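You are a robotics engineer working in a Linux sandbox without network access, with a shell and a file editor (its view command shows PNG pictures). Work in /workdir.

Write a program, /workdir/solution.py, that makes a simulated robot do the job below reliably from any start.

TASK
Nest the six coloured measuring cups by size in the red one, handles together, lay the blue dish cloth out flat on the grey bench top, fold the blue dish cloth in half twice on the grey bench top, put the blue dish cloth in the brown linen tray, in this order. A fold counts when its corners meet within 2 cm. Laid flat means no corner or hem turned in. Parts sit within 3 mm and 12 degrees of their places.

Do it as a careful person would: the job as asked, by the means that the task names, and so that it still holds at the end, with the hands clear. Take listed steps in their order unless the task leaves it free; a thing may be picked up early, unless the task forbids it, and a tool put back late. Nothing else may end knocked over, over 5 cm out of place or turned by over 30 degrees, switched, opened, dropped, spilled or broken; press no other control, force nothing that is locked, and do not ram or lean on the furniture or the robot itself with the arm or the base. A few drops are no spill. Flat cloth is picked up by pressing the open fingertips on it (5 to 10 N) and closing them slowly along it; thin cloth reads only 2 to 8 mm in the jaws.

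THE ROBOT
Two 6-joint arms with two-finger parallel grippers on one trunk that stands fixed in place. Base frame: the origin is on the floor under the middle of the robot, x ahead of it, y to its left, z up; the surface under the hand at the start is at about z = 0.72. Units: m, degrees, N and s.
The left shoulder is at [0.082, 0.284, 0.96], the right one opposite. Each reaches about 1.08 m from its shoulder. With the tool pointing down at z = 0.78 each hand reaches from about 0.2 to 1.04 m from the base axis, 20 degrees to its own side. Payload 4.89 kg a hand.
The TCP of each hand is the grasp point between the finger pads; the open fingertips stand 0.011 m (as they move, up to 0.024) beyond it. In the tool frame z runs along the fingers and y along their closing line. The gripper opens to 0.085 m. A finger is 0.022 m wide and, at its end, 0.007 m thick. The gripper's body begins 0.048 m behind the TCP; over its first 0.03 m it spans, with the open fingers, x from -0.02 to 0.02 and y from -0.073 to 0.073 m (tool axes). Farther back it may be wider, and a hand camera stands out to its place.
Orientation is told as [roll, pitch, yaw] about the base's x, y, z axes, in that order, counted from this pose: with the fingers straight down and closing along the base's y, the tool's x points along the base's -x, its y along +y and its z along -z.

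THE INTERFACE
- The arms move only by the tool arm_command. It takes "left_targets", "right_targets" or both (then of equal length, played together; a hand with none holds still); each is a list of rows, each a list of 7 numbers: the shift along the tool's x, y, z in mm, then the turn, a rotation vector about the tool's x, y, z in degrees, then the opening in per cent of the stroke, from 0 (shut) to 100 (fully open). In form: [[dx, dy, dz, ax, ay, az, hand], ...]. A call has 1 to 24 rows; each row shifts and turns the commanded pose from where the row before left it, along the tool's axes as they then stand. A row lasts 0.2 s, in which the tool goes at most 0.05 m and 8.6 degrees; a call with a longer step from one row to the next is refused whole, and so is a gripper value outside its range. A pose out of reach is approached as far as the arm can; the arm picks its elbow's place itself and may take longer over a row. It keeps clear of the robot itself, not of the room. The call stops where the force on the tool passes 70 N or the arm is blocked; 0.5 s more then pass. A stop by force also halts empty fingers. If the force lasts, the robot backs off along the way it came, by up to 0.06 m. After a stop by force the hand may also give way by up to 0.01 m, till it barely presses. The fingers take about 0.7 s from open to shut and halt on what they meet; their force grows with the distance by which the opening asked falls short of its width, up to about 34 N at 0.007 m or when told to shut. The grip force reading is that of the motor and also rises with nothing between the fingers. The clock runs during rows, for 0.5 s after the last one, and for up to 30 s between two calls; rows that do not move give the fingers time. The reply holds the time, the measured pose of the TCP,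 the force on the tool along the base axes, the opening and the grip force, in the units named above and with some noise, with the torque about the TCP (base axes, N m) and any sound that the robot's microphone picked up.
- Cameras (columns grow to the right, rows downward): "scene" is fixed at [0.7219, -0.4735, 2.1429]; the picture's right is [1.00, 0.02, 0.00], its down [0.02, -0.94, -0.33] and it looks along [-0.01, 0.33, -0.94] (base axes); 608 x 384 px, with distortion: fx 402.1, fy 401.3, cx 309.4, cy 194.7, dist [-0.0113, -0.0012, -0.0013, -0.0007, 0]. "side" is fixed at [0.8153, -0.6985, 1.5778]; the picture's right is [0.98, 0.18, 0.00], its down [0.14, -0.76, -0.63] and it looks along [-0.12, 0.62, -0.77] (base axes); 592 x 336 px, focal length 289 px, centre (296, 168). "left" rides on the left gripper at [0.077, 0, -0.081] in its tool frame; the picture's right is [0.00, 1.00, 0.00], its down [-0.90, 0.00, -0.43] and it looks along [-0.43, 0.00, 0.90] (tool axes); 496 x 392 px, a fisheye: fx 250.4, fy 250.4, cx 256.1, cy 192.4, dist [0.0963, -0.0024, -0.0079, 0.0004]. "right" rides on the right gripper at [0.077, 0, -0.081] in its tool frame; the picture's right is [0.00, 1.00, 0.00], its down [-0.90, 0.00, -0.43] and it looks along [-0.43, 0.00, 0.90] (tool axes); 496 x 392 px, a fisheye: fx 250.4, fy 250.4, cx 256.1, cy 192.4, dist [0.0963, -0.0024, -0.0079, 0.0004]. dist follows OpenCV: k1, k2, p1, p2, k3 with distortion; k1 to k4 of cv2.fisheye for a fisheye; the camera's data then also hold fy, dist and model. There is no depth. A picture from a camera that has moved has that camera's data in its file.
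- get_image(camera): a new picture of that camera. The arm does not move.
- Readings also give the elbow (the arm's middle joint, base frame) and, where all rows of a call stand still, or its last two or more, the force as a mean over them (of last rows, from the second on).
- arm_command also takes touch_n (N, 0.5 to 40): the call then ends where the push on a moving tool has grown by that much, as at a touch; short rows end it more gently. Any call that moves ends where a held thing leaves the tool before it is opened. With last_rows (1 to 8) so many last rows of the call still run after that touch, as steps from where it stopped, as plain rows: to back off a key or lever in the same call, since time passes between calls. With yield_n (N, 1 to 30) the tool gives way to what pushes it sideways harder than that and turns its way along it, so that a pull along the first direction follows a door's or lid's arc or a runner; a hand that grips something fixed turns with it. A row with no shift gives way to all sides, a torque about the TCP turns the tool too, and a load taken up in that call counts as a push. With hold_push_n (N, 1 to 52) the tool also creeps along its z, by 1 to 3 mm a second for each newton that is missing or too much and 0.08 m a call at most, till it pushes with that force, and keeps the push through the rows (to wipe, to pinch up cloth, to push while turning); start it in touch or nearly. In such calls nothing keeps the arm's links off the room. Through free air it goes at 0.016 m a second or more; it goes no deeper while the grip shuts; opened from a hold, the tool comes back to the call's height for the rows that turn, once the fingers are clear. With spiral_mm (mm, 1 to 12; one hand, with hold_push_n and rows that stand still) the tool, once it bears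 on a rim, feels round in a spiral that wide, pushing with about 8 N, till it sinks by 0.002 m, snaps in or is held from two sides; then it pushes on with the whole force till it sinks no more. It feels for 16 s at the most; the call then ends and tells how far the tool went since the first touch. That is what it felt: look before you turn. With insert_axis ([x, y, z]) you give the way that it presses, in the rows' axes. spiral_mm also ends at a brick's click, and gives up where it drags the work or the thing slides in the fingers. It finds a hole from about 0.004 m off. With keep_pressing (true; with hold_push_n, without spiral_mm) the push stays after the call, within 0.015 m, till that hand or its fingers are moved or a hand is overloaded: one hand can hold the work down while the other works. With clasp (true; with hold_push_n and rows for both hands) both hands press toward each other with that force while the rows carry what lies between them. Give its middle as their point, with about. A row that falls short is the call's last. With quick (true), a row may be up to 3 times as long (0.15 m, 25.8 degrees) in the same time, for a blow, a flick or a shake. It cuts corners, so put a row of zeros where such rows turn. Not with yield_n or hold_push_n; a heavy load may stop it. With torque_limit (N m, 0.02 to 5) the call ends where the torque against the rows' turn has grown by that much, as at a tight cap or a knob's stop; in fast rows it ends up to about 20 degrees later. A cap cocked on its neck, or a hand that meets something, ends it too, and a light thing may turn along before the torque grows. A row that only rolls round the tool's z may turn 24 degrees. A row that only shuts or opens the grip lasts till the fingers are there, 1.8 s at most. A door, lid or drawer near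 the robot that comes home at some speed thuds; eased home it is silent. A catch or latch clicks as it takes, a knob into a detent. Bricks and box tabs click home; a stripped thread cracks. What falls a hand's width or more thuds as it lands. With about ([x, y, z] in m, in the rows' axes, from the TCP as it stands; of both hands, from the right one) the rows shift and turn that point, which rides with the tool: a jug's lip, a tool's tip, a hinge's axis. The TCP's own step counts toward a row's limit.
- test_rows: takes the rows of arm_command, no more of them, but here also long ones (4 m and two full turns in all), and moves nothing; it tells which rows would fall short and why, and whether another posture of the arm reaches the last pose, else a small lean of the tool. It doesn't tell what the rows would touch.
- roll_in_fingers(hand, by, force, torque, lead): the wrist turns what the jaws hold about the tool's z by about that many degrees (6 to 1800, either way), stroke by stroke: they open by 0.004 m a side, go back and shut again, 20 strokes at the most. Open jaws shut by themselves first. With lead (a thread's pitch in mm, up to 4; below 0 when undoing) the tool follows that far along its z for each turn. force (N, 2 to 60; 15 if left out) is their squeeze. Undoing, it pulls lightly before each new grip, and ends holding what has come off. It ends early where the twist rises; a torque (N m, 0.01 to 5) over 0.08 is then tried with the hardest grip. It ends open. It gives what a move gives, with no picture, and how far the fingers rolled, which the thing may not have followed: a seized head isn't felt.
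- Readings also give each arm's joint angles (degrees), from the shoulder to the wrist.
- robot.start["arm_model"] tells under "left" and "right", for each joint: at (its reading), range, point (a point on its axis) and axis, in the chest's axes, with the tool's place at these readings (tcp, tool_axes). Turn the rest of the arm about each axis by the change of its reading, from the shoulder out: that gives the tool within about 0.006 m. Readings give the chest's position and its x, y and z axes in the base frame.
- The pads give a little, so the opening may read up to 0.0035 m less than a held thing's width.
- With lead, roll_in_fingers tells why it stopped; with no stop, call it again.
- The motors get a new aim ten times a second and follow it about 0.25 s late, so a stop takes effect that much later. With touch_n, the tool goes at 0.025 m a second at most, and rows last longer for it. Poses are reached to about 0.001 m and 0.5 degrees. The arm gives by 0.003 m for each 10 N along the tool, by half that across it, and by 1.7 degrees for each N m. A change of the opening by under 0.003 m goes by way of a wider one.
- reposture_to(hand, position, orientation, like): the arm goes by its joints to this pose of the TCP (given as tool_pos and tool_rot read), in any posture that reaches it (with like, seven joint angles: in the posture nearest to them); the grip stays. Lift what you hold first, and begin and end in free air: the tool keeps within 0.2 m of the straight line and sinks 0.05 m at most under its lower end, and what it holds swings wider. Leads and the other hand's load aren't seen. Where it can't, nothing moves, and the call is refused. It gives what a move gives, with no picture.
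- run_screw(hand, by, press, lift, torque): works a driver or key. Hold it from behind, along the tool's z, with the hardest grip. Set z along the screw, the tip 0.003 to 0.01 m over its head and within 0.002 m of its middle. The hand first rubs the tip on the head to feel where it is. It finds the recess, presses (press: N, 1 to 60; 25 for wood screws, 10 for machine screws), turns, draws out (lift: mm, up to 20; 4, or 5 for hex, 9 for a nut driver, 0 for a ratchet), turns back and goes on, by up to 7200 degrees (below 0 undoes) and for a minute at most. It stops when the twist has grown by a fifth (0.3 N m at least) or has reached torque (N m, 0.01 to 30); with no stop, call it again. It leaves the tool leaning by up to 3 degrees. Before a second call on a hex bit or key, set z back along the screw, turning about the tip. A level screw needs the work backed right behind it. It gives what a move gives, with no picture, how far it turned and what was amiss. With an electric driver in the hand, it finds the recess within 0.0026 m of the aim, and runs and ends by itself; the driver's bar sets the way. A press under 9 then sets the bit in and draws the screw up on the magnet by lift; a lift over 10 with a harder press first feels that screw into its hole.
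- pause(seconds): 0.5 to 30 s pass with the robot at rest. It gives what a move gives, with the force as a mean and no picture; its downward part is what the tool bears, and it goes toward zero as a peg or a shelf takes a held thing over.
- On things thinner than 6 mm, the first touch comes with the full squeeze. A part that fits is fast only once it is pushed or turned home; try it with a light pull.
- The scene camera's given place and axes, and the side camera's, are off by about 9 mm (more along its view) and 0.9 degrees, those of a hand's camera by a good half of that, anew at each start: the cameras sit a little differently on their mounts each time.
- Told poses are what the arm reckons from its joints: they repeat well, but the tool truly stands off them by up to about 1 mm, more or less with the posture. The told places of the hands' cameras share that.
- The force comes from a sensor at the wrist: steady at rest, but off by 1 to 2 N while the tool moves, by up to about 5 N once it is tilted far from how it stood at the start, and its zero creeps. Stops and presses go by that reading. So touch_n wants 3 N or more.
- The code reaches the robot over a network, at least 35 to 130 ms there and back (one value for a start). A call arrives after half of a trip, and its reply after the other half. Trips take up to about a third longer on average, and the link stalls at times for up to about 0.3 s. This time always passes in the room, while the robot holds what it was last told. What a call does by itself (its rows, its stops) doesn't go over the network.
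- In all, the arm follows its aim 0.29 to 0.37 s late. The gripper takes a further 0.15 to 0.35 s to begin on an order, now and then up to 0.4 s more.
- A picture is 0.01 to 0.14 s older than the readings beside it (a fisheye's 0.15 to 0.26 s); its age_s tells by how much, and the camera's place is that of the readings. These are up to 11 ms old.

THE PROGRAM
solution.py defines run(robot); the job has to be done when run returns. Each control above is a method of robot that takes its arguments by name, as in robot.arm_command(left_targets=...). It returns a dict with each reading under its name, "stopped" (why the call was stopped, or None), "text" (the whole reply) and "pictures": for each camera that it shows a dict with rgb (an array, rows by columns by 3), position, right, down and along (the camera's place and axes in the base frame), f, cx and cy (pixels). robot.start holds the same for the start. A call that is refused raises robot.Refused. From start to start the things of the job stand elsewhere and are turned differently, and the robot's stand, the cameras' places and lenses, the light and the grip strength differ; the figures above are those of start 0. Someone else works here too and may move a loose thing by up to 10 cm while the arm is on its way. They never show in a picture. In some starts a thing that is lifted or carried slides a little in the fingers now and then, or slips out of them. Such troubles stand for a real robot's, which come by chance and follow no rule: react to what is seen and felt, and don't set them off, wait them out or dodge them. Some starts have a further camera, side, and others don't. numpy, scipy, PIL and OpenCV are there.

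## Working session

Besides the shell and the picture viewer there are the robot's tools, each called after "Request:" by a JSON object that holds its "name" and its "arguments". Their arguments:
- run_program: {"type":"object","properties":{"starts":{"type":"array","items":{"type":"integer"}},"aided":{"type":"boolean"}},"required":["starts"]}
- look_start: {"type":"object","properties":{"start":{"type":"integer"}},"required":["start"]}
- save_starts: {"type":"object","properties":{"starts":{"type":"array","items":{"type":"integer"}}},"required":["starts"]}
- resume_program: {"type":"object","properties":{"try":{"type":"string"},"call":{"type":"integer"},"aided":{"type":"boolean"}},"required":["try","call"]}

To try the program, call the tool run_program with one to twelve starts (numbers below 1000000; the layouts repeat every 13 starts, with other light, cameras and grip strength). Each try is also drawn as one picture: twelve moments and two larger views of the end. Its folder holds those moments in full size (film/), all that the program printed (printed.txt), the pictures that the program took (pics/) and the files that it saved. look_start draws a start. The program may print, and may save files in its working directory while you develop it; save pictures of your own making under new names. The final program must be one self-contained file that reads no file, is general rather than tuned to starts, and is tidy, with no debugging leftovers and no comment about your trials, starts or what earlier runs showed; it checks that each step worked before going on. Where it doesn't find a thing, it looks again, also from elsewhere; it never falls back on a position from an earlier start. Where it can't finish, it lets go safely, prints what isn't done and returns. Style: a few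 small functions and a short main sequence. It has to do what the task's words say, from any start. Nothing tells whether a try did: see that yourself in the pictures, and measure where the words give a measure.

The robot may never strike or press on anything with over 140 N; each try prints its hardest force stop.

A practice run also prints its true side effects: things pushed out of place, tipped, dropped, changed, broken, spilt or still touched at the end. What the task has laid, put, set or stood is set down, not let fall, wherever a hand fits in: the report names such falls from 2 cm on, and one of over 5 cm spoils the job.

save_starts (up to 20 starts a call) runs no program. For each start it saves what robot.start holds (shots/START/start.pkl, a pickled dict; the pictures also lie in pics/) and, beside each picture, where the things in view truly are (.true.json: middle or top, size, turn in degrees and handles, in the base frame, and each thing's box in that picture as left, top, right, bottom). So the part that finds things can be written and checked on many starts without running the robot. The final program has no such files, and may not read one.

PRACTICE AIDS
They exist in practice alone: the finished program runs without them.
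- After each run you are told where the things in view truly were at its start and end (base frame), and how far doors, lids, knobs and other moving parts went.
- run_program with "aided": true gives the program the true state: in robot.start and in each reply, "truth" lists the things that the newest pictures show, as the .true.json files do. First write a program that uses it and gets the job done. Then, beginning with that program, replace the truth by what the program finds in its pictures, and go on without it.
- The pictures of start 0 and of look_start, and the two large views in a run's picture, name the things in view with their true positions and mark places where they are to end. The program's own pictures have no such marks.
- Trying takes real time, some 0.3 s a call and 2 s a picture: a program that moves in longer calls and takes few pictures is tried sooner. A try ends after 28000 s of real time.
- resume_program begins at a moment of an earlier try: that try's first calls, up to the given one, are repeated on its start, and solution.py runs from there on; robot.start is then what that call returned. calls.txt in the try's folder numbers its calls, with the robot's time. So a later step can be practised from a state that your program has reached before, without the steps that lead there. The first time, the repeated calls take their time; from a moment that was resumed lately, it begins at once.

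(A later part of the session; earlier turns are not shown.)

```bash
cd /workdir && cat src/base.py src/cam.py src/reach.py
```

```text
import functools
import itertools
from collections import namedtuple

import cv2
import numpy as np
from scipy import ndimage
from scipy.spatial.transform import Rotation as Rot

HANDS = ("left", "right")
OUTWARD = {"left": 1.0, "right": -1.0}
DOWN = np.diag([-1.0, 1.0, -1.0])      # tool axes with the fingers straight down
UP = np.array([0.0, 0.0, 1.0])
STROKE = 0.085
STILL = [(None, None, None)]          # a waypoint that keeps position, axes and gap


class Stuck(Exception):
    """A step can't be finished."""


def unit(v):
    v = np.asarray(v, float)
    return v / max(np.linalg.norm(v), 1e-12)


def wrap(deg):
    return (deg + 180.0) % 360.0 - 180.0


def turn(axis, deg):
    return Rot.from_rotvec(unit(axis) * np.radians(deg)).as_matrix()


def down(yaw=0.0, pitch=0.0, roll=0.0):
    """Tool axes for an orientation told as the robot tells it."""
    return Rot.from_euler("xyz", [roll, pitch, yaw], degrees=True).as_matrix() @ DOWN


def tip_reach(gap):
    """How far the fingertips stand beyond the TCP at this opening."""
    sine = 0.651 - (STROKE - gap) / 0.1143
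    return 0.011 + 0.05715 * (np.sqrt(1 - sine ** 2) - 0.759)


def solve(misfit, x, soft, prior=None, rounds=4):
    """Robust least squares from x on; a prior is (expected values, weights). Also gives the misfit left."""
    expected, weights = prior or (x, np.full(len(x), 1e-3))
    for _ in range(rounds):
        left = misfit(x)
        slopes = np.stack([(misfit(x + d) - left) / 1e-5 for d in np.eye(len(x)) * 1e-5], axis=1)
        trust = 1 / (1 + (left / soft) ** 2)
        normal = slopes.T @ (slopes * trust[:, None]) + np.diag(weights ** 2)
        x = x - np.linalg.solve(normal, slopes.T @ (trust * left) + weights ** 2 * (x - expected))
    return x, misfit(x)


def heading(deg):
    return np.array([np.cos(np.radians(deg)), np.sin(np.radians(deg)), 0.0])


def bearing(v):
    return np.degrees(np.arctan2(v[1], v[0]))


def level(v):
    return np.array([v[0], v[1], 0.0])


def swing_twist(start, end):
    """The turn between two tool orientations: a tilt of the tool's z (rotation vector), then a roll (degrees)."""
    relative = start.T @ end
    axis = np.cross(UP, relative[:, 2])
    swing = unit(axis) * np.arctan2(np.linalg.norm(axis), relative[2, 2])
    return swing, bearing((Rot.from_rotvec(-swing).as_matrix() @ relative)[:, 0])


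class Arms:
    """Moves of both hands to poses in the base frame."""

    def __init__(self, robot):
        self.robot = robot
        self.now = robot.start
        self.gap = {h: min(self.now[h + "_finger_gap"], STROKE) for h in HANDS}

    def pos(self, hand):
        return np.array(self.now[hand + "_tool_pos"], float)

    def rot(self, hand):
        roll, pitch, yaw = self.now[hand + "_tool_rot"]
        return down(yaw, pitch, roll)

    def force(self, hand):
        return np.array(self.now.get(hand + "_mean force", self.now[hand + "_force"]), float)

    def width(self, hand):
        return self.now[hand + "_finger_gap"]

    def rows(self, paths, step, spin):
        """Rows that take each hand through its (position, axes, gap) waypoints, in step with the other."""
        state = {h: (self.pos(h), self.rot(h), self.gap[h]) for h in paths}
        rows = {h: [] for h in paths}
        for k in range(max(len(path) for path in paths.values())):
            legs, count = {}, 1
            for h, path in paths.items():
                p0, r0, _ = state[h]
                state[h] = [old if new is None else new for old, new in zip(state[h], (path[k:] + STILL)[0])]
                p1, r1, gap = state[h]
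                swing, twist = swing_twist(r0, r1)
                twist += 360 * round((wrist_roll(h, p0, r0) - wrist_roll(h, p1, r1) - twist) / 360)
                legs[h] = (np.subtract(p1, p0), r0, swing, twist, gap)
                count = max(count, int(np.ceil(max(np.linalg.norm(legs[h][0]) / step,
                                                   np.hypot(np.degrees(np.linalg.norm(swing)), twist) / spin))))
            for h, (shift, r0, swing, twist, gap) in legs.items():
                axes = [r0 @ Rot.from_rotvec(swing * t).as_matrix() @ turn(UP, twist * t)
                        for t in np.linspace(0, 1, count + 1)]
                for a, b in zip(axes, axes[1:]):
                    row = [*(a.T @ shift * 1000 / count), *Rot.from_matrix(a.T @ b).as_rotvec(degrees=True),
                           np.clip(gap / STROKE * 100, 0, 100)]
                    rows[h].append([round(float(v), 4) for v in row])
        return rows

    def move(self, paths, step=0.045, spin=8.4, **options):
        """Plays the waypoints; returns why the robot stopped, or None."""
        rows = self.rows(paths, step, spin)
        for first in range(0, len(next(iter(rows.values()))), 24):
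            part = {h: r[first:first + 24] for h, r in rows.items()}
            self.now = self.robot.arm_command(**{h + "_targets": r for h, r in part.items()}, **options)
            self.gap.update({h: r[-1][6] / 100 * STROKE for h, r in part.items()})
            if self.now["stopped"]:
                break
        return self.now["stopped"]

    def go(self, hand, pos=None, rot=None, gap=None, **options):
        return self.move({hand: [(pos, rot, gap)]}, **options)

    def picture(self, camera):
        self.shot = self.robot.get_image(camera=camera)
        return self.shot["pictures"][camera]


class View:
    """One picture with its camera."""

    def __init__(self, picture):
        self.rgb = np.asarray(picture["rgb"])
        self.pos = np.array(picture["position"], float)
        axes = np.array([picture["right"], picture["down"], picture["along"]], float).T
        self.axes = Rot.from_matrix(axes).as_matrix()
        self.focal = np.array([picture["f"], picture.get("fy", picture["f"])], float)
        self.centre = np.array([picture["cx"], picture["cy"]], float)
        self.dist = np.array(picture.get("dist", np.zeros(5)), float)
        self.fisheye = picture.get("model") == "fisheye"

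    def pixels(self, points):
        """Where points of the base frame show in the picture."""
        q = (np.asarray(points, float) - self.pos) @ self.axes
        k = self.dist
        if self.fisheye:
            r = np.maximum(np.hypot(q[..., 0], q[..., 1]), 1e-9)
            t = np.minimum(np.arctan2(r, q[..., 2]), 1.45)
            t2 = t * t
            flat = q[..., :2] * (t * (1 + t2 * (k[0] + t2 * (k[1] + t2 * (k[2] + t2 * k[3])))) / r)[..., None]
        else:
            x, y = (q[..., i] / np.maximum(q[..., 2], 1e-3) for i in (0, 1))
            r2 = np.minimum(x * x + y * y, 2.5)
            gain = 1 + r2 * (k[0] + r2 * (k[1] + r2 * k[4]))
            flat = np.stack([x * gain + 2 * k[2] * x * y + k[3] * (r2 + 2 * x * x),
                             y * gain + k[2] * (r2 + 2 * y * y) + 2 * k[3] * x * y], -1)
        return flat * self.focal + self.centre

    def rays(self, pixels):
        """Directions in the base frame of these pixels."""
        pixels = np.asarray(pixels, float)
        matrix = np.array([[self.focal[0], 0, self.centre[0]], [0, self.focal[1], self.centre[1]], [0, 0, 1]])
        undo = cv2.fisheye.undistortPoints if self.fisheye else cv2.undistortPoints
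        flat = undo(pixels.reshape(-1, 1, 2), matrix, self.dist).reshape(-1, 2)
        q = np.c_[flat, np.ones(len(flat))]
        q /= np.linalg.norm(q, axis=1, keepdims=True)
        return (q @ self.axes.T).reshape(*pixels.shape[:-1], 3)

    def on_plane(self, pixels, z):
        """The points at height z that these pixels show."""
        rays = self.rays(pixels)
        return self.pos + rays * ((z - self.pos[2]) / np.minimum(rays[..., 2:], -1e-3))

    def sample(self, points, image=None):
        """The picture's values at a grid of points; black outside the picture."""
        uv = self.pixels(points).astype(np.float32)
        return cv2.remap(self.rgb if image is None else image, uv[..., 0], uv[..., 1], cv2.INTER_LINEAR)


ARM_BASE = {"left": np.array([0.06, 0.42, 0.96]), "right": np.array([0.06, -0.42, 0.96])}
FULL_STRETCH = 0.805                   # shoulder to first wrist joint, elbow still a little bent
FULL_ROLL = 173.5                      # of the last joint, either way
HAND_BALLS = np.array([[0, 0.03, -0.01, 0.016], [0, -0.03, -0.01, 0.016], [0, 0.042, -0.055, 0.026],   # centre, radius
                       [0, -0.042, -0.055, 0.026], [0, 0, -0.11, 0.045], [0, 0, -0.175, 0.048],
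                       [0, 0, -0.242, 0.07], [0.077, 0, -0.09, 0.032]])


def first_wrist(hand, pos, rot):
    """The first wrist joint seen from the shoulder, and the arm's heading, with the tool at this pose."""
    wrist = np.asarray(pos) - 0.242 * rot[:, 2] - ARM_BASE[hand]
    swing = np.degrees(np.arcsin(min(0.134 / np.hypot(*wrist[:2]), 1.0)))
    ahead = heading(bearing(wrist) + OUTWARD[hand] * swing)
    return wrist - 0.1 * unit(np.cross(rot[:, 2], np.cross(UP, ahead))), ahead


def stretch(hand, pos, rot):
    joint, ahead = first_wrist(hand, pos, rot)
    return np.hypot(joint @ ahead, joint[2])


def wrist_roll(hand, pos, rot):
    """The angle of the arm's last joint with the tool at this pose."""
    link = np.cross(rot[:, 2], np.cross(UP, first_wrist(hand, pos, rot)[1])) @ rot
    return bearing(-link)


def within_roll(hand, pos, rot, side):
    """The nearest orientation that the last joint reaches when it is wound to that side (1 or -1)."""
    beyond = wrap(wrist_roll(hand, pos, rot) - side * (FULL_ROLL - 1))
    return rot @ turn(UP, beyond) if 0 < beyond * side < 90 else rot


def reaches(hand, pos, rot):
    return stretch(hand, pos, rot) < FULL_STRETCH and abs(wrist_roll(hand, pos, rot)) < FULL_ROLL


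def leaned(hand, pos, rot, axis=None, most=60):
    """The orientation nearest to rot, leaned outward (about axis, if given) as far as the arm needs to reach pos."""
    outward = np.cross(unit(level(np.asarray(pos) - ARM_BASE[hand])), UP)
    axis = outward if axis is None else axis * np.sign(axis @ outward)
    for angle in range(0, most + 1, 2):
        tilted = turn(axis, angle) @ rot
        if stretch(hand, pos, tilted) < FULL_STRETCH:
            break
    return tilted


def arm_balls(hand, pos, rot):
    """Balls (centre and radius) that cover the hand, the wrist and the forearm."""
    joint, ahead = first_wrist(hand, pos, rot)
    inline = (joint @ ahead) * ahead + joint[2] * UP
    span = np.linalg.norm(inline)
    along = (0.425 ** 2 - 0.392 ** 2 + span ** 2) / (2 * span)
    rise = unit(np.cross(inline, np.cross(UP, ahead))) * np.sqrt(max(0.425 ** 2 - along ** 2, 0))
    links = np.vstack([joint, np.linspace(inline, inline * along / span + rise, 6)]) + ARM_BASE[hand]
    return np.r_[np.c_[pos + HAND_BALLS[:, :3] @ rot.T, HAND_BALLS[:, 3]], np.c_[links, np.full(7, 0.065)]]


def room_between(poses):
    """The least distance between the two arms at these tool poses."""
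    a, b = (arm_balls(h, *poses[h][:2]) for h in HANDS)
    return np.min(np.linalg.norm(a[:, None, :3] - b[:, :3], axis=2) - a[:, 3:] - b[:, 3])
```

```bash
cd /workdir && cat src/cloth_do.py
```

```text
# A pinch: where the fingers meet, the way from the outer to the inner finger, the gap to start from and, for a
# pinch that closes along a hem, the way that the cloth lies. A hold is two pinches with the cloth's length between.
Grip = namedtuple("Grip", "pos inward gap body")
Hold = namedtuple("Hold", "grips length worth hem")
ALONG, OUT, IN = 0, 1, -1              # two hands close along their line, or across it with the cameras out or in
CORNER_GAP, HEM_GAP = 0.05, 0.044
P = dict(a=0.008, b=0.012, gap=0.042, force=7, rows=8, taut=0.017, wider=0.0, rforce=7, inset=0.029)


def tip_pose(place, rot, gap):
    """The TCP's position with the fingertips' lowest edge at a place."""
    return place + 0.011 * abs(rot[2, 0]) * UP - tip_reach(gap) * rot[:, 2]


def reached(hand, place, rot, gap):
    """The waypoint that has the fingertips at a place, leaning forward as far as the arm needs."""
    for angle in range(0, 61, 2):
        tilted = turn([0, 1, 0], -angle) @ rot
        if stretch(hand, tip_pose(place, tilted, gap), tilted) < FULL_STRETCH:
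            break
    return tip_pose(place, tilted, gap), tilted, gap


def pair(middle, yaw, span, facing, lean=0.0, gap=0.0):
    """A waypoint for each hand, with the fingertips that far apart on a line across the heading yaw."""
    ahead, side = heading(yaw), heading(yaw + 90)
    splay = np.clip((0.22 - span) * 155, 0, 18) * abs(facing)
    return {h: reached(h, middle + OUTWARD[h] * span / 2 * side,
                       turn(side, -lean) @ turn(ahead, -OUTWARD[h] * splay) @ down(yaw - 90 * OUTWARD[h] * facing), gap)
            for h in HANDS}


def swing(start, yaw, end, span, facing, lean=0.0, gap=0.0):
    """The waypoints that take a pair from start, where it is turned by yaw, to end, where it is square to the bench."""
    return [pair(start + (end - start) * t, yaw * (1 - t), span, facing, lean * t * t, gap)
            for t in np.linspace(0, 1, 3 + int(abs(yaw) / 12))]


def together(points, hands=HANDS):
    return {h: [p[h] for p in points] for h in hands}


def holding(rig):
    return [h for h in HANDS if rig.gap[h] < 0.001 and rig.width(h) > 0.0006]


def carry(rig, points, step, hands=HANDS):
    """Takes the cloth through these waypoints; tells whether the hands still have it."""
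    return not rig.move(together(points, hands), step=step) and holding(rig) == list(hands)


def let_go(rig):
    """Opens the fingers and takes both hands up."""
    rig.move({h: [(None, None, HEM_GAP), *STILL, (rig.pos(h) + 0.09 * UP, None, None)] for h in HANDS}, step=0.03)


def corner_grip(corner, hem):
    along, body = corner.hems[hem], corner.hems[1 - hem]
    return Grip(corner.pos + (P['a'] + P['gap']) * along + P['b'] * body, along, P['gap'], body)


def edge_grip(place, inward):
    return Grip(place + P['inset'] * inward, inward, HEM_GAP, None)


def start_of(grip):
    """Where a pinch begins: a corner is drawn in towards the inner finger, which stays in place."""
    return grip.pos - grip.inward * grip.gap / 2 * (grip.body is not None)


def corner_holds(corners):
    """Holds on two corners that are the ends of one hem."""
    for (a, b), hem in itertools.product(itertools.combinations(corners, 2), (0, 1)):
        way, span = unit(b.pos - a.pos), np.linalg.norm(b.pos - a.pos)
        if (0.27 < span < SIDE + 0.015 and min(a.hems[hem] @ way, -b.hems[hem] @ way) > 0.8
                and a.hems[1 - hem] @ b.hems[1 - hem] > 0.5 and (a.kind == b.kind) == (hem == 0)):
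            yield Hold((corner_grip(a, hem), corner_grip(b, hem)), SIDE - 2 * (P['a'] + P['gap']) + P['taut'],
                       4 + 10 * (min(a.fit, 0.95) + min(b.fit, 0.95) - 1.9) + 25 * min(span - 0.315, 0), None)


def hem_holds(top, corners):
    """Holds on a corner and on a place farther along one of its hems."""
    for corner, hem in itertools.product(corners, (0, 1)):
        first = edge_grip(corner.pos + (P['inset'] - 0.015) * corner.hems[hem], corner.hems[1 - hem])
        for length, spot in trace_hem(top, corner, hem):
            yield Hold((first, edge_grip(spot.pos, spot.hems[1 - hem])), min(length - 0.02, 0.28),
                       1.2 + 6 * np.linalg.norm(spot.pos - corner.pos) + 14 * min(corner.fit - 0.95, 0), hem)


def tip_holds(top, corners):
    """Holds on two places where the outline sticks out."""
    tips = [(edge_grip(place, inward), 1.05 - bluntness) for place, inward, bluntness in find_tips(top)]
    tips += [(edge_grip(c.pos, unit(c.hems.sum(axis=0))), c.fit) for c in corners]
    for (a, first), (b, second) in itertools.combinations(tips, 2):
        span = np.linalg.norm(a.pos - b.pos)
        yield Hold((a, b), 0.28, (first + second) / 2 + 3 * min(span, 0.24) - 4 * max(span - SIDE, 0), None)


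def pinch_axes(hand, grip, yaw, bench):
    """The tool axes near a yaw with which a hand can make this pinch, the most upright first."""
    rot = down(yaw + wrap(2 * (bearing(grip.inward) + 90 - yaw)) / 2)
    for lean in (0, 8, -8, 16, -16, 24, -24):
        tilted = turn(grip.inward, lean) @ rot
        pos = tip_pose(start_of(grip), tilted, grip.gap)
        if reaches(hand, pos + 0.04 * UP, tilted) and bench.room(pos, tilted, grip.gap) > 0:
            yield abs(lean), (pos, tilted, grip.gap)


def plan_pinches(grips, yaw, facing, bench):
    """The poses from which both hands make their pinches, or None if they can't."""
    options = [list(pinch_axes(h, grips[h], yaw - 60 * OUTWARD[h] * facing, bench)) for h in HANDS]
    for left, right in sorted(itertools.product(*options), key=lambda both: both[0][0] + both[1][0]):
        poses = {"left": left[1], "right": right[1]}
        if room_between(poses) > 0.004:
            return poses


Plan = namedtuple("Plan", "hold grips poses middle yaw span facing away")


def choose_plan(holds, bench, missed, last_hem):
    """The most promising hold that the arms can take, rather not on the last hem or where pinches have missed."""
    ways = []
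    for hold in holds:
        for left, right in itertools.permutations(hold.grips):
            yaw = wrap(bearing(left.pos - right.pos) - 90)
            behind = (left.inward + right.inward if left.body is None else left.body) @ heading(yaw) < 0
            again = (sum(np.linalg.norm(grip.pos - place) < 0.025 for grip in hold.grips for place in missed)
                     + (hold.hem is not None and hold.hem == last_hem))
            if abs(yaw) < 110 and np.linalg.norm(left.pos - right.pos) > 0.12:
                ways.append((hold.worth + 0.3 * behind - abs(yaw) / 500 - 0.4 * again, hold, left, right, yaw, behind))
    for _, hold, left, right, yaw, behind in sorted(ways, key=lambda way: -way[0]):
        grips, facing = {"left": left, "right": right}, OUT if left.body is None else ALONG
        middle, span = (left.pos + right.pos) / 2, min(np.linalg.norm(left.pos - right.pos), hold.length)
        poses = plan_pinches(grips, yaw, facing, bench)
        if poses and all(room_between(lifted) > 0 and all(reaches(h, *lifted[h][:2]) for h in HANDS)
                         for lifted in swing(middle + 0.18 * UP, yaw, bench.at(middle[0], 0.3), span, facing)):
            return Plan(hold, grips, poses, middle, yaw, span, facing, behind or facing == OUT)


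def come_down(rig, poses):
    """Brings the open fingertips from above to just over these poses."""
    high = {h: (pos + 0.12 * UP, leaned(h, pos + 0.12 * UP, rot), gap) for h, (pos, rot, gap) in poses.items()}
    rig.move(together([high, *[{h: (pos + z * UP, rot, gap) for h, (pos, rot, gap) in poses.items()} for z in (0.04, 0.006)]], poses))


def pinch(rig, shifts):
    """Presses the open fingertips on the cloth and closes them, shifting each hand that far; tells whether all caught it."""
    n = P['rows']
    rig.move({h: STILL * 3 + [(rig.pos(h) + shift * np.clip((i - 1) / n, 0, 1), None, rig.gap[h] * max(1 - i / n, 0))
                              for i in range(1, n + 2)] + STILL * 2 for h, shift in shifts.items()}, hold_push_n=P['force'])
    say('pinch', {h: (rig.width(h), round(rig.pos(h)[2], 4)) for h in shifts}, rig.now['time_s'], rig.now['stopped'])
    REC['w'] = [rig.width(h) for h in HANDS]
    if holding(rig) == list(shifts):
        pressed = {h: [(rig.pos(h) + 0.004 * UP, None, None)] for h in shifts}
        rig.move({h: [(rig.pos(h) + 0.05 * UP, None, None)] + STILL for h in shifts}, step=0.02)
        REC['w2'] = [rig.width(h) for h in HANDS]
        if holding(rig) == list(shifts):
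            return True
        rig.move(pressed)
    return False


def turn_in(rig, middle, yaw, facing, gap):
    """Takes both hands high over a place, and turns them there like a pair with that yaw."""
    over = middle + 0.2 * UP
    rig.move(together(swing(over, yaw, over + 0.05 * UP, 0.3, facing, gap=gap)[::-1]))


def pull_taut(rig, span, most):
    """Parts the hands until the cloth between them is taut; gives their distance."""
    if span < most - 0.005:
        before = rig.pos("left")[1] - rig.pos("right")[1]
        stopped = rig.move({h: [(rig.pos(h) + [0, OUTWARD[h] * (most - span) / 2, 0], None, None)] for h in HANDS},
                           step=0.003, touch_n=3)
        span += rig.pos("left")[1] - rig.pos("right")[1] - before - 0.012 * bool(stopped)
        say('taut', span, stopped)
    return span


def spread_open(rig):
    """Opens the pinches while pressing lightly, so that the outer fingers smooth the corners out."""
    gap, side = P['gap'] + P['wider'], unit(level(rig.pos("left") - rig.pos("right")))
    rig.move({h: STILL * 2 + [(rig.pos(h) + side * OUTWARD[h] * gap / 2 * min((i - 1) / 6, 1), None, gap * min(i / 6, 1))
                              for i in range(1, 8)] for h in HANDS}, hold_push_n=P['rforce'])
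    rig.move({h: [(rig.pos(h) + 0.09 * UP, None, None)] for h in HANDS})


def laying_path(plan, edge):
    """The x and height of the hands on the way from where the cloth hangs free to where it lies."""
    if plan.facing != ALONG:
        return [(edge + 0.08, 0.42), (edge - 0.05, 0.42), (edge - 0.05, 0.25), (edge + 0.12, 0.13), (edge + 0.39, 0.02)]
    if plan.away:
        far = max(edge + 0.335, 0.84)
        return [(edge + 0.05, 0.37), (edge - 0.04, 0.36), (edge - 0.04, 0.27), (edge + 0.12, 0.19), (far - 0.06, 0.05), (far, 0.006)]
    near = max(edge + 0.03, 0.5)
    return [(near + 0.38, 0.37), (near + 0.38, 0.34), (near + 0.08, 0.08), (near, 0.006)]


def haul(rig, bench):
    """Lets the cloth hang from the hand that has it, draws it out along the lane and lets it go."""
    for _ in range(3):
        if hands := holding(rig):
            rig.move({h: [(rig.pos(h) + 0.1 * UP, None, None)] + ([] if h in hands else [(PARK[h], down(), HEM_GAP)]) for h in HANDS})
            span = np.linalg.norm(rig.pos("left") - rig.pos("right")) * (len(hands) - 1)
            path = ((0.06, 0.46), (0.2, 0.2), (0.46, 0.02))
            if carry(rig, [pair(bench.at(bench.edge + x, height), 0, span, OUT) for x, height in path], 0.04, hands):
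                break
    let_go(rig)


def lay(rig, bench, plan):
    """Spans the pinched cloth between the hands, lets it hang and lays it along the lane; tells whether they kept it."""
    aside = (0.28 - plan.hold.length) / 2 * plan.facing * (1 if plan.grips["left"] is plan.hold.grips[0] else -1)
    path = [bench.at(*point) + [0, aside, 0] for point in laying_path(plan, bench.edge)]
    if not carry(rig, swing(plan.middle + 0.18 * UP, plan.yaw, path[0], plan.span - 0.005, plan.facing), 0.04):
        return False
    span = pull_taut(rig, plan.span - 0.005, plan.hold.length)
    return holding(rig) == list(HANDS) and carry(rig, [pair(point, 0, span, plan.facing) for point in path[1:]], 0.035)


def flat_corners(top, corners):
    """The four corners, in their order round the cloth, if it lies flat; else None."""
    if len(corners) == 4 and corners[3].fit > 0.9 and top.area > 0.95 * SIDE ** 2:
        middle = np.mean([corner.pos for corner in corners], axis=0)
        ring = sorted(corners, key=lambda corner: bearing(corner.pos - middle))
        if all(np.linalg.norm(a.pos - b.pos) > SIDE - 0.014 for a, b in zip(ring, ring[1:] + ring)):
            return ring


def open_further(rig, bench, plan):
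    """Carries out a plan; gives the places where pinches missed and those where the cloth was let go."""
    turn_in(rig, plan.middle, plan.yaw, plan.facing, HEM_GAP)
    come_down(rig, plan.poses)
    if pinch(rig, {h: grip.pos - start_of(grip) for h, grip in plan.grips.items()}) and not lay(rig, bench, plan):
        haul(rig, bench)
        return [], []
    missed = [grip.pos for h, grip in plan.grips.items() if h not in holding(rig)]
    released = [level(rig.pos(h) + 0.024 * rig.rot(h)[:, 2]) + BENCH_Z * UP for h in HANDS if not missed]
    REC['done'] = not missed
    spread_open(rig) if plan.facing == ALONG else let_go(rig)
    return missed, released


def lay_flat(rig, bench):
    """Hangs and lays the cloth, by ever better holds, till it lies flat; gives its corners."""
    missed, released, hem = [], [], None
    for _ in range(14):
        top = see_cloth(rig, bench, bench.at(bench.edge + 0.22))
        corners = find_corners(top)
        record(rig, top, corners)
        if ring := flat_corners(top, corners):
            shown(top, corners, None, 'flat')
            return ring
        # A hem that has just been let go of may lie rolled over, and its fold then looks like the hem itself.
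        corners = [c._replace(fit=c.fit - 0.05 * any(np.linalg.norm(c.pos - p) < 0.1 for p in released)) for c in corners]
        plan = choose_plan([*corner_holds(corners), *hem_holds(top, corners), *tip_holds(top, corners)], bench, missed, hem)
        shown(top, corners, plan, 'p')
        if plan is None:
            break
        failed, released = open_further(rig, bench, plan)
        recorded(plan)
        missed, hem = (missed + failed, hem) if failed else ([], plan.hold.hem)
    raise Stuck("the cloth isn't laid flat")
```

```bash
cd /workdir && cat src/fold.py src/bench.py src/eyes.py src/dbg.py
```

```text
Box = namedtuple("Box", "middle yaw depth width filled")
LEAN = 35                              # of the hands while they lay a folded cloth down


def outline_box(top):
    """The least rectangle round the cloth: its depth lies along the heading yaw, which is within 45 degrees of x."""
    yaw = wrap(4 * cv2.minAreaRect(top.body[:, :2].astype(np.float32))[2]) / 4
    spots = top.body @ turn(UP, yaw)
    low, high = np.percentile(spots, [0.1, 99.9], axis=0)
    depth, width, _ = high - low + CELL
    return Box(turn(UP, yaw) @ (low + high) / 2, yaw, depth, width, top.area / (depth * width))


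def laying_curve(end, yaw, run):
    """The fingertips' way while they lay a hanging cloth down toward the robot."""
    return [end + run * (1 - t) * heading(yaw) + 0.136 * (1 - t ** 1.8) * UP for t in np.linspace(0, 1, 15)]


def slip_out(rig, back):
    """Opens the leaning hands with their lower fingers kept in place, and draws them back from the crease, then up."""
    paths = {}
    for h in holding(rig):
        opened = rig.pos(h) + 0.02 * rig.rot(h)[:, 1] * np.sign(rig.rot(h)[2, 1])
        paths[h] = [(opened, None, 0.04), *STILL * 2, (opened + back, None, None), (opened + 1.2 * back + 0.09 * UP, None, None)]
    rig.move(paths, step=0.01)


def fold(rig, bench, middle, yaw, span, gap, facing):
    """Pinches the cloth on its middle line, lifts it till both halves hang and lays it down; gives the new top view."""
    turn_in(rig, middle, yaw, facing, gap)
    come_down(rig, pair(middle, yaw, span, facing, gap=gap))
    curve = laying_curve(bench.at(max(bench.edge + 0.1, 0.56), 0.014), 0, 0.28)
    if not pinch(rig, {h: np.zeros(3) for h in HANDS}):
        let_go(rig)
    elif (carry(rig, swing(middle + 0.16 * UP, yaw, curve[0] + 0.01 * UP, span, facing, LEAN), 0.025)
          and carry(rig, [pair(point, 0, span, facing, LEAN) for point in curve[1:] + curve[-1:]], 0.04)):
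        slip_out(rig, -0.06 * heading(0))
    else:
        haul(rig, bench)
    return see_cloth(rig, bench, curve[-1] + [0.07, 0, 0])


def fold_twice(rig, bench, ring):
    """Folds the flat cloth in half and in half again; gives its outline's box, or None if a fold is off."""
    middles = [(a.pos + b.pos) / 2 for a, b in zip(ring, ring[1:] + ring)]
    right, *_, left = sorted(middles, key=lambda point: point[1])
    yaw = bearing(left - right) - 90
    top = fold(rig, bench, (left + right) / 2, yaw, 0.262, 0.05, IN)
    strip = outline_box(top)
    boxed(top, strip, 'fold1')
    if not (strip.depth < SIDE / 2 + 0.015 and abs(strip.width - SIDE) < 0.025):
        return None
    white_hem = unit(sum((corner.kind - 0.5) * corner.pos for corner in ring)) @ heading(yaw + 90)
    middle = strip.middle + (0.081 - strip.depth / 2) * heading(strip.yaw) + 0.004 * white_hem * heading(strip.yaw + 90)
    top = fold(rig, bench, middle, strip.yaw + 90, 0.116, 0.07, OUT)
    square = outline_box(top)
    boxed(top, square, 'fold2', [middle])
    return square if max(square.depth, square.width) < SIDE / 2 + 0.025 else None


def scoop(hand, lip, yaw, lean, gap, splay):
    """The waypoint of a leaning hand that has the tip of its lower finger at a place."""
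    ahead = heading(yaw)
    rot = turn(heading(yaw + 90), -lean) @ turn(ahead, -OUTWARD[hand] * splay) @ down(yaw - 90 * OUTWARD[hand])
    upward = rot[:, 1] * np.sign(rot[:, 1] @ ahead)
    return tip_pose(lip + gap / 2 * upward + 0.007 * upward[2] * UP, rot, gap), rot, gap


def take_folded(rig, square):
    """The left hand lifts the folded cloth's crease, and the right one bites deep into all its layers there."""
    ahead, side = heading(square.yaw), heading(square.yaw + 90)
    crease = square.middle - square.depth / 2 * ahead

    def left(forward, height, gap=0.045):
        return scoop("left", crease + 0.062 * side + forward * ahead + (height + 0.0015) * UP, square.yaw, LEAN, gap, 20)

    def right(forward, height, gap=0.045):
        return scoop("right", crease - 0.015 * side + forward * ahead + height * UP, square.yaw, 45, gap, 18)

    turn_in(rig, crease, 0, OUT, 0.045)
    rig.move({"left": [left(-0.03, 0.08), left(-0.03, 0)], "right": [right(-0.05, 0.08), right(-0.05, 0)]})
    shutting = [*np.linspace(0.04, 0, 8), 0, 0]
    rig.move({"left": [left(0.008, 0), *STILL] + [left(0.008, 0, gap) for gap in shutting] + [left(0.015, 0.028, 0)]}, step=0.01)
    say('scoop', rig.width('left'), rig.force('left'))
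    if holding(rig):
        rig.move({"right": [right(0.036, 0), right(0.038, 0.006), *STILL] + [right(0.038, 0.006, gap) for gap in shutting]}, step=0.012)
        say('bite', rig.width('right'), rig.force('right'))
        snap(rig, 'left', 'bite')
    rig.move({"left": [left(0.015, 0.028, 0.035)] * 3 + [left(-0.04, 0.04, 0.035), left(-0.05, 0.12, 0.035), (PARK["left"], down(), None)]})
    return holding(rig) == ["right"]


def put_in_tray(rig, bench, square):
    """Carries the folded cloth to the tray and lays it in; gives the top view that follows."""
    if take_folded(rig, square):
        yaw = bench.tray.yaw
        end = bench.tray.middle - 0.042 * heading(yaw) - 0.005 * heading(yaw + 90) + 0.012 * UP
        curve = [scoop("right", point, yaw, LEAN, 0, 18) for point in laying_curve(end, yaw, 0.2)]
        start = rig.pos("right")
        lift = [(start + [0.06, 0, 0.1], None, None), (start + [0.12, 0, 0.2], None, None), (curve[0][0] + 0.05 * UP, curve[0][1], 0)]
        if carry(rig, [{"right": point} for point in lift + curve[:1]], 0.025, ["right"]) and carry(
                rig, [{"right": point} for point in curve[1:] + STILL], 0.04, ["right"]):
            rig.move({"right": [scoop("right", end, yaw, LEAN, gap, 18) for gap in (0.015, 0.03, 0.045, 0.045)]})
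            rig.go("right", rig.pos("right") - 0.09 * rig.rot("right")[:, 2], step=0.012)
    let_go(rig)
    top = see_cloth(rig, bench, bench.tray.middle)
    boxed(top, outline_box(top), 'tray')
    return top


BENCH_Z = 0.72
TRAY_SIDE, TRAY_WALL, TRAY_FLOOR = 0.22, 0.03, 0.005
BOARD_HALF, BOARD_HEIGHT = 0.17, 0.012
Tray = namedtuple("Tray", "middle yaw")


def bench_grid(xs, ys, height=0.0, cell=0.002):
    x, y = np.meshgrid(np.arange(*xs, cell), np.arange(*ys, cell), indexing="ij")
    return np.stack([x, y, np.full(x.shape, BENCH_Z + height)], axis=-1)


def find_edge(colours):
    """The x of the bench top's near edge, or None: a sharp step between two grey bands, all along the picture."""
    grid = bench_grid((0.28, 0.68), (-0.42, 0.1))
    strips = np.log(cv2.blur(colours.view.sample(grid, colours.rgb), (15, 1)) + 1)
    grey = ndimage.minimum_filter1d(colours.view.sample(grid, (colours.vivid < 0.25).astype(np.float32)), 21, axis=0)
    bands = ndimage.median_filter(strips, (9, 1, 1))
    sharp = np.linalg.norm(strips[9:-5] - strips[5:-9], axis=2)
    lasting = np.linalg.norm(bands[14:] - bands[:-14], axis=2)
    clear = np.percentile(np.minimum(sharp, 1.2 * lasting) * grey[7:-7], 45, axis=1)
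    return grid[7 + clear.argmax(), 0, 0] + 0.004 if clear.max() > 0.04 else None


def wooden_patches(colours, edge, height):
    """The brown patches on the bench, each as its points at that height."""
    grid = bench_grid((edge + 0.01, edge + 0.62), (-0.68, 0.55), height)
    brown = colours.view.sample(grid, colours.like(25, 26, 0.22).astype(np.float32)) > 0.5
    labels, count = ndimage.label(ndimage.binary_fill_holes(cv2.morphologyEx(brown.astype(np.uint8), cv2.MORPH_OPEN, np.ones((3, 3)))))
    return [grid[labels == label] for label in np.nonzero(np.bincount(labels.ravel()) > 4000)[0] if label]


def find_tray(colours, edge, limit):
    """The tray by its rim, right of y = limit, or None. The far sides count: the near ones show with their wall."""
    for points in sorted(wooden_patches(colours, edge, TRAY_WALL), key=lambda patch: patch[:, 1].mean()):
        _, sides, angle = cv2.minAreaRect(points[:, :2].astype(np.float32))
        if points[:, 1].mean() < limit and all(-0.015 < side - TRAY_SIDE < 0.035 for side in sides):
            yaw = wrap(4 * angle) / 4
            middle = (BENCH_Z + TRAY_FLOOR) * UP
            for axis in (heading(yaw), heading(yaw + 90)):
                low, high = np.min(points @ axis), np.max(points @ axis)
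                share = ramp(colours.view.pos @ axis - (low + high) / 2, 0.3)
                middle = middle + axis * (share * (low + TRAY_SIDE / 2) + (1 - share) * (high - TRAY_SIDE / 2))
            return Tray(middle, yaw)


def find_board(colours, edge, tray):
    """The middle of the board's side that faces the tray, or None."""
    for points in wooden_patches(colours, edge, 0):
        xs = np.unique(points[:, 0])
        if points[:, 1].min() > tray.middle[1] + TRAY_SIDE and xs[-1] - xs[0] > 1.8 * BOARD_HALF:
            ys = np.array([points[points[:, 0] == x, 1].min() for x in xs])
            return np.array([xs[0] + BOARD_HALF, np.percentile(ys, 25), BENCH_Z])


class Bench:
    """The bench top's near edge, the tray, and the lane for the cloth between the tray and the cups' board."""

    def __init__(self, rig):
        self.edge = self.tray = self.board = self.nest = None
        edges = []
        for aim in ((0.47, -0.15), (0.56, -0.08), (0.51, 0.0), (0.6, -0.2), (0.45, -0.3), (0.7, -0.1)):
            colours = Colours(rig.look("right", np.array([*aim, BENCH_Z]), 0.5))
            if (edge := find_edge(colours)) and not self.edge:
                self.edge = next((known for known in edges if abs(known - edge) < 0.01), None)
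                edges.append(edge)
            if self.edge and self.update(colours):
                return
        raise Stuck("the bench, its board and the tray can't be made out")

    def update(self, colours):
        """Takes over what this picture shows of the tray and the board; tells whether both are known."""
        self.tray = find_tray(colours, self.edge, 0 if self.board is None else self.board[1] - 0.1) or self.tray
        board = self.tray and find_board(colours, self.edge, self.tray)
        self.board = self.board if board is None else board
        return self.board is not None

    @property
    def cups(self):
        return self.board + [0.04, 0.2, 0.04]

    @property
    def lane(self):
        turned = np.radians(self.tray.yaw)
        return (self.board[1] + self.tray.middle[1] + TRAY_SIDE / 2 * (np.cos(turned) + abs(np.sin(turned)))) / 2

    def at(self, x, height=0.0):
        return np.array([x, self.lane, BENCH_Z + height])

    def room(self, pos, rot, gap):
        """How clear a hand at this pose is of the tray's wall, the cups and their board, and of the near edge."""
        fingers = finger_points(pos, rot, gap)
        balls = np.r_[np.c_[fingers, np.zeros(len(fingers))], np.c_[pos + HAND_BALLS[2:, :3] @ rot.T, HAND_BALLS[2:, 3]]]
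        off = np.abs((balls[:, :3] - self.tray.middle) @ turn(UP, self.tray.yaw))[:, :2].max(axis=1)
        tray = np.maximum(np.abs(off - TRAY_SIDE / 2 + 0.004) - 0.004, balls[:, 2] - BENCH_Z - TRAY_WALL)
        x, y, z = (balls[:, :3] - self.board).T
        board = np.max([np.abs(x) - BOARD_HALF, -y, z - BOARD_HEIGHT], axis=0)
        things = np.min([tray, board, cup_distance(self.nest, balls[:, :3]) - 0.005], axis=0)
        return min((things - balls[:, 3]).min(), fingers[::4, 0].min() - self.edge + 0.006)


PARK = {"left": np.array([0.52, 0.40, 1.0]), "right": np.array([0.52, -0.40, 1.0])}
SIGHT = np.array([-0.14, 0.0, 0.99])   # the middle of what a hand camera sees past its fingers, in tool axes


def other(hand):
    return HANDS[hand == "left"]


class Rig(Arms):
    """The arms with their hand cameras."""

    def __init__(self, robot):
        super().__init__(robot)
        self.mount = {h: find_mount(robot.start["pictures"][h]) for h in HANDS}

    def view(self, hand):
        """A new picture of a hand's camera, placed by the best mount found so far."""
        picture = self.picture(hand)
        if self.mount[hand][1] > 0.22 and self.width(hand) > STROKE - 0.0003:
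            self.mount[hand] = min(self.mount[hand], find_mount(picture), key=lambda found: found[1])
        view = View(picture)
        view.pos, view.axes = mounted(self.pos(hand), self.rot(hand), self.mount[hand][0])
        return view

    def look(self, hand, target, distance, yaw=0.0, park=True):
        """Looks at a point from as straight above as the arm reaches; the other hand gets out of the way."""
        axis = np.cross(unit(level(target - ARM_BASE[hand])), UP)
        roll = wrist_roll(hand, target, down(yaw))
        yaw -= np.sign(roll) * max(abs(roll) - FULL_ROLL + 20, 0)
        for lean in range(0, 50, 2):
            rot = turn(axis, lean) @ down(yaw) @ turn([0, 1, 0], 8)
            pos = target - rot @ (distance * SIGHT + CAMERA_AT)
            if reaches(hand, pos, rot):
                break
        paths = {hand: [(pos, rot, None)] + STILL * 2}
        if park:
            paths[other(hand)] = [(PARK[other(hand)], down(), None)]
        self.move(paths)
        return self.view(hand)

import pickle, time
LOG = []
def say(*a):
    with open('out.txt', 'a') as f:
        print(*[np.round(x, 4).tolist() if isinstance(x, (np.ndarray, float)) else x for x in a], file=f)
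def cloth(arms):
    for th in getattr(arms, 'shot', arms.now).get('truth', []):
        if th['name'] == 'blue dish cloth':
            return th
def thing(arms, name):
    for th in getattr(arms, 'shot', {}).get('truth', []) + arms.robot.start.get('truth', []):
        if th['name'] == name:
            return th
def keep(entry):
    LOG.append(entry)
    with open('log.pkl', 'ab') as f:
        pickle.dump(entry, f)
def snap(arms, cam, tag):
    if cam not in HANDS and cam not in arms.robot.start['pictures']: return
    arms.picture(cam)
    keep((tag, cam, {**arms.now, **arms.shot}))
    c = cloth(arms)
    say('pic', len(LOG) - 1, tag, cam, arms.now['time_s'], c and (c['own_corners'], c['lies_open'], c['top_z']))
    return c
_move = Arms.move
def _checked(self, paths, **k):
    s = _move(self, paths, **k)
    for h, path in paths.items():
        goal = [p for p, _, _ in path if p is not None]
        if 'touch_n' not in k and (s or (goal and 'hold_push_n' not in k and np.linalg.norm(goal[-1] - self.pos(h)) > 0.012)):
            say('!!SHORT', h, self.now['time_s'], np.array(goal[-1] if goal else [0]), self.pos(h), s, self.width(h), self.force(h))
    return s
Arms.move = _checked
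NPIC = [0]
def sides(c):
    oc = np.array(c['own_corners'])
    return (np.linalg.norm(oc - np.roll(oc, 1, 0), axis=1) * 1000).round().astype(int).tolist()
def gaps(c):
    c = np.array(c['own_corners']); return sorted(int(round(1000 * np.linalg.norm(c[i] - c[j]))) for i, j in itertools.combinations(range(4), 2))
def shown(top, corners, plan, tag, points=()):
    rig = RIG[0]; im = RIG[1].sample(top.points)[:, :, ::-1].astype(np.float32)
    im = np.clip(im * min(2.2, 225 / np.percentile(im, 98)), 0, 255).astype(np.uint8)
    px = lambda q: tuple(int(round(a)) for a in ((q - top.origin)[1::-1] / CELL))
    for k in corners:
        cv2.putText(im, '%d' % (k.fit * 100), px(k.pos), 0, 0.38, (0, 0, 0), 1)
    c = cloth(rig)
    for k in (c['own_corners'] if c else []): cv2.circle(im, px(np.array(k)), 2, (0, 0, 255), -1)
    for h, g in (plan.grips if plan else {}).items():
        s = start_of(g); cv2.line(im, px(s - g.inward * g.gap / 2), px(s + g.inward * g.gap / 2), (0, 255, 255) if h == 'left' else (0, 128, 255), 2)
    for p in points: cv2.circle(im, px(p), 2, (0, 255, 0), -1)
    cv2.imwrite('top_%02d_%s.png' % (NPIC[0], tag), im[20:-20, 20:-20])
    say('SEE', NPIC[0], '#%d' % (len(LOG) - 1), tag, 't', rig.now['time_s'], 'area %.3f' % (top.area / SIDE ** 2), [int(k.fit * 100) for k in corners],
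        c and ('open', c['lies_open'], sides(c) if tag in ('p', 'flat') else gaps(c), c['top_z']),
        plan and 'plan facing %d yaw %d span %.3f/%.3f away %d' % (plan.facing, plan.yaw, plan.span, plan.hold.length, plan.away))
    NPIC[0] += 1
RIG = []
_view = Rig.view
def _logged(self, hand):
    v = _view(self, hand)
    RIG[:] = [self, v]
    keep(('view', hand, {**self.now, **self.shot, 'mount': self.mount[hand]}))
    return v
Rig.view = _logged
def report(rig, colours, name, cup):
    t = [t for t in rig.shot.get('truth', []) if t['name'] == name + ' nesting cup']
    line = ['cup', len(LOG) - 1, name]
    if cup:
        line += ['fit %.2f tilt %.0f' % (cup.fit, tilt_of(cup)), cup.rim.round(3), '%.0f' % bearing(cup.axes[:, 0])]
        if t:
            t = t[0]; p = np.array(t['centre']) - (t['size'][0] - t['size'][1]) / 2 * heading(t['yaw']) + 0.028 * UP
            line += ['err', ((cup.rim - p) * 1000).round(1), '%.1f' % wrap(bearing(cup.axes[:, 0]) - t['yaw']), t['tilt']]
    say(*line)
def told(rig, bench):
    b, tr, bo = (thing(rig, n) for n in ('grey bench top', 'linen tray', 'drying board'))
    say('BENCH', bench.edge, bench.lane, bench.tray.middle, bench.tray.yaw, bench.board,
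        b and tr and bo and ('err', round(bench.edge - b['top'][0] + 0.345, 3), (bench.tray.middle - tr['top']).round(3).tolist(), round(bench.board[1] - bo['centre'][1] + 0.125, 3)))
def fresh(robot):
    """For resumed tries."""
    robot.start = {**robot.start, **robot.pause(seconds=0.5)}
    rig = Rig.__new__(Rig); Arms.__init__(rig, robot)
    rig.mount = {h: (np.zeros(6), 9) for h in HANDS}
    rig.move({h: [(PARK[h], down(), STROKE)] + STILL * 2 for h in HANDS})
    for h in HANDS: rig.view(h)
    robot.start['pictures'] = {}
    return rig
def fake_nest(rig, bench):
    bench.nest = [Cup('red', bench.board + [0.03, 0.047, 0.088], turn(UP, 90))]
def true_bench(rig):
    b = Bench.__new__(Bench); top, tr, bo = (thing(rig, n) for n in ('grey bench top', 'linen tray', 'drying board'))
    b.edge = top['top'][0] - 0.345; b.tray = Tray(np.array(tr['top']), wrap(4 * tr['yaw']) / 4)
    b.board = np.array([bo['centre'][0], bo['centre'][1] - 0.125, 0.72]); fake_nest(rig, b)
    return b
REC = {}

import json, random
RECS = []; VARY = {}; STATE = [None]
def record(rig, top, corners):
    c = cloth(rig)
    if not c: return
    STATE[0] = dict(own=c['own_corners'], open=c['lies_open'], topz=c['top_z'], area=top.area / SIDE ** 2, fits=[(k.pos[:2].tolist(), k.fit) for k in corners], flat=bool(flat_corners(top, corners)))
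    if RECS and 'after' not in RECS[-1]: RECS[-1]['after'] = STATE[0]
    json.dump(RECS, open('recs.json', 'w'), default=float)
    rnd = random.Random(int(top.blue.sum() * 1000)); P.update({k: rnd.choice(v) for k, v in VARY.items()}); REC.clear()
def recorded(plan):
    RECS.append(dict(P=dict(P), before=STATE[0], facing=plan.facing, hem=plan.hold.hem, away=bool(plan.away), yaw=plan.yaw, span=plan.span, length=plan.hold.length, grips={h: [g.pos.tolist(), g.inward.tolist()] for h, g in plan.grips.items()}, **REC))
def boxed(top, box, tag, points=()):
    shown(top, [], None, tag, points); c = cloth(RIG[0])
    say('BOX', tag, box.middle[:2].round(3), 'yaw %.1f depth %.3f width %.3f filled %.2f' % box[1:], c and c['own_corners'])
```

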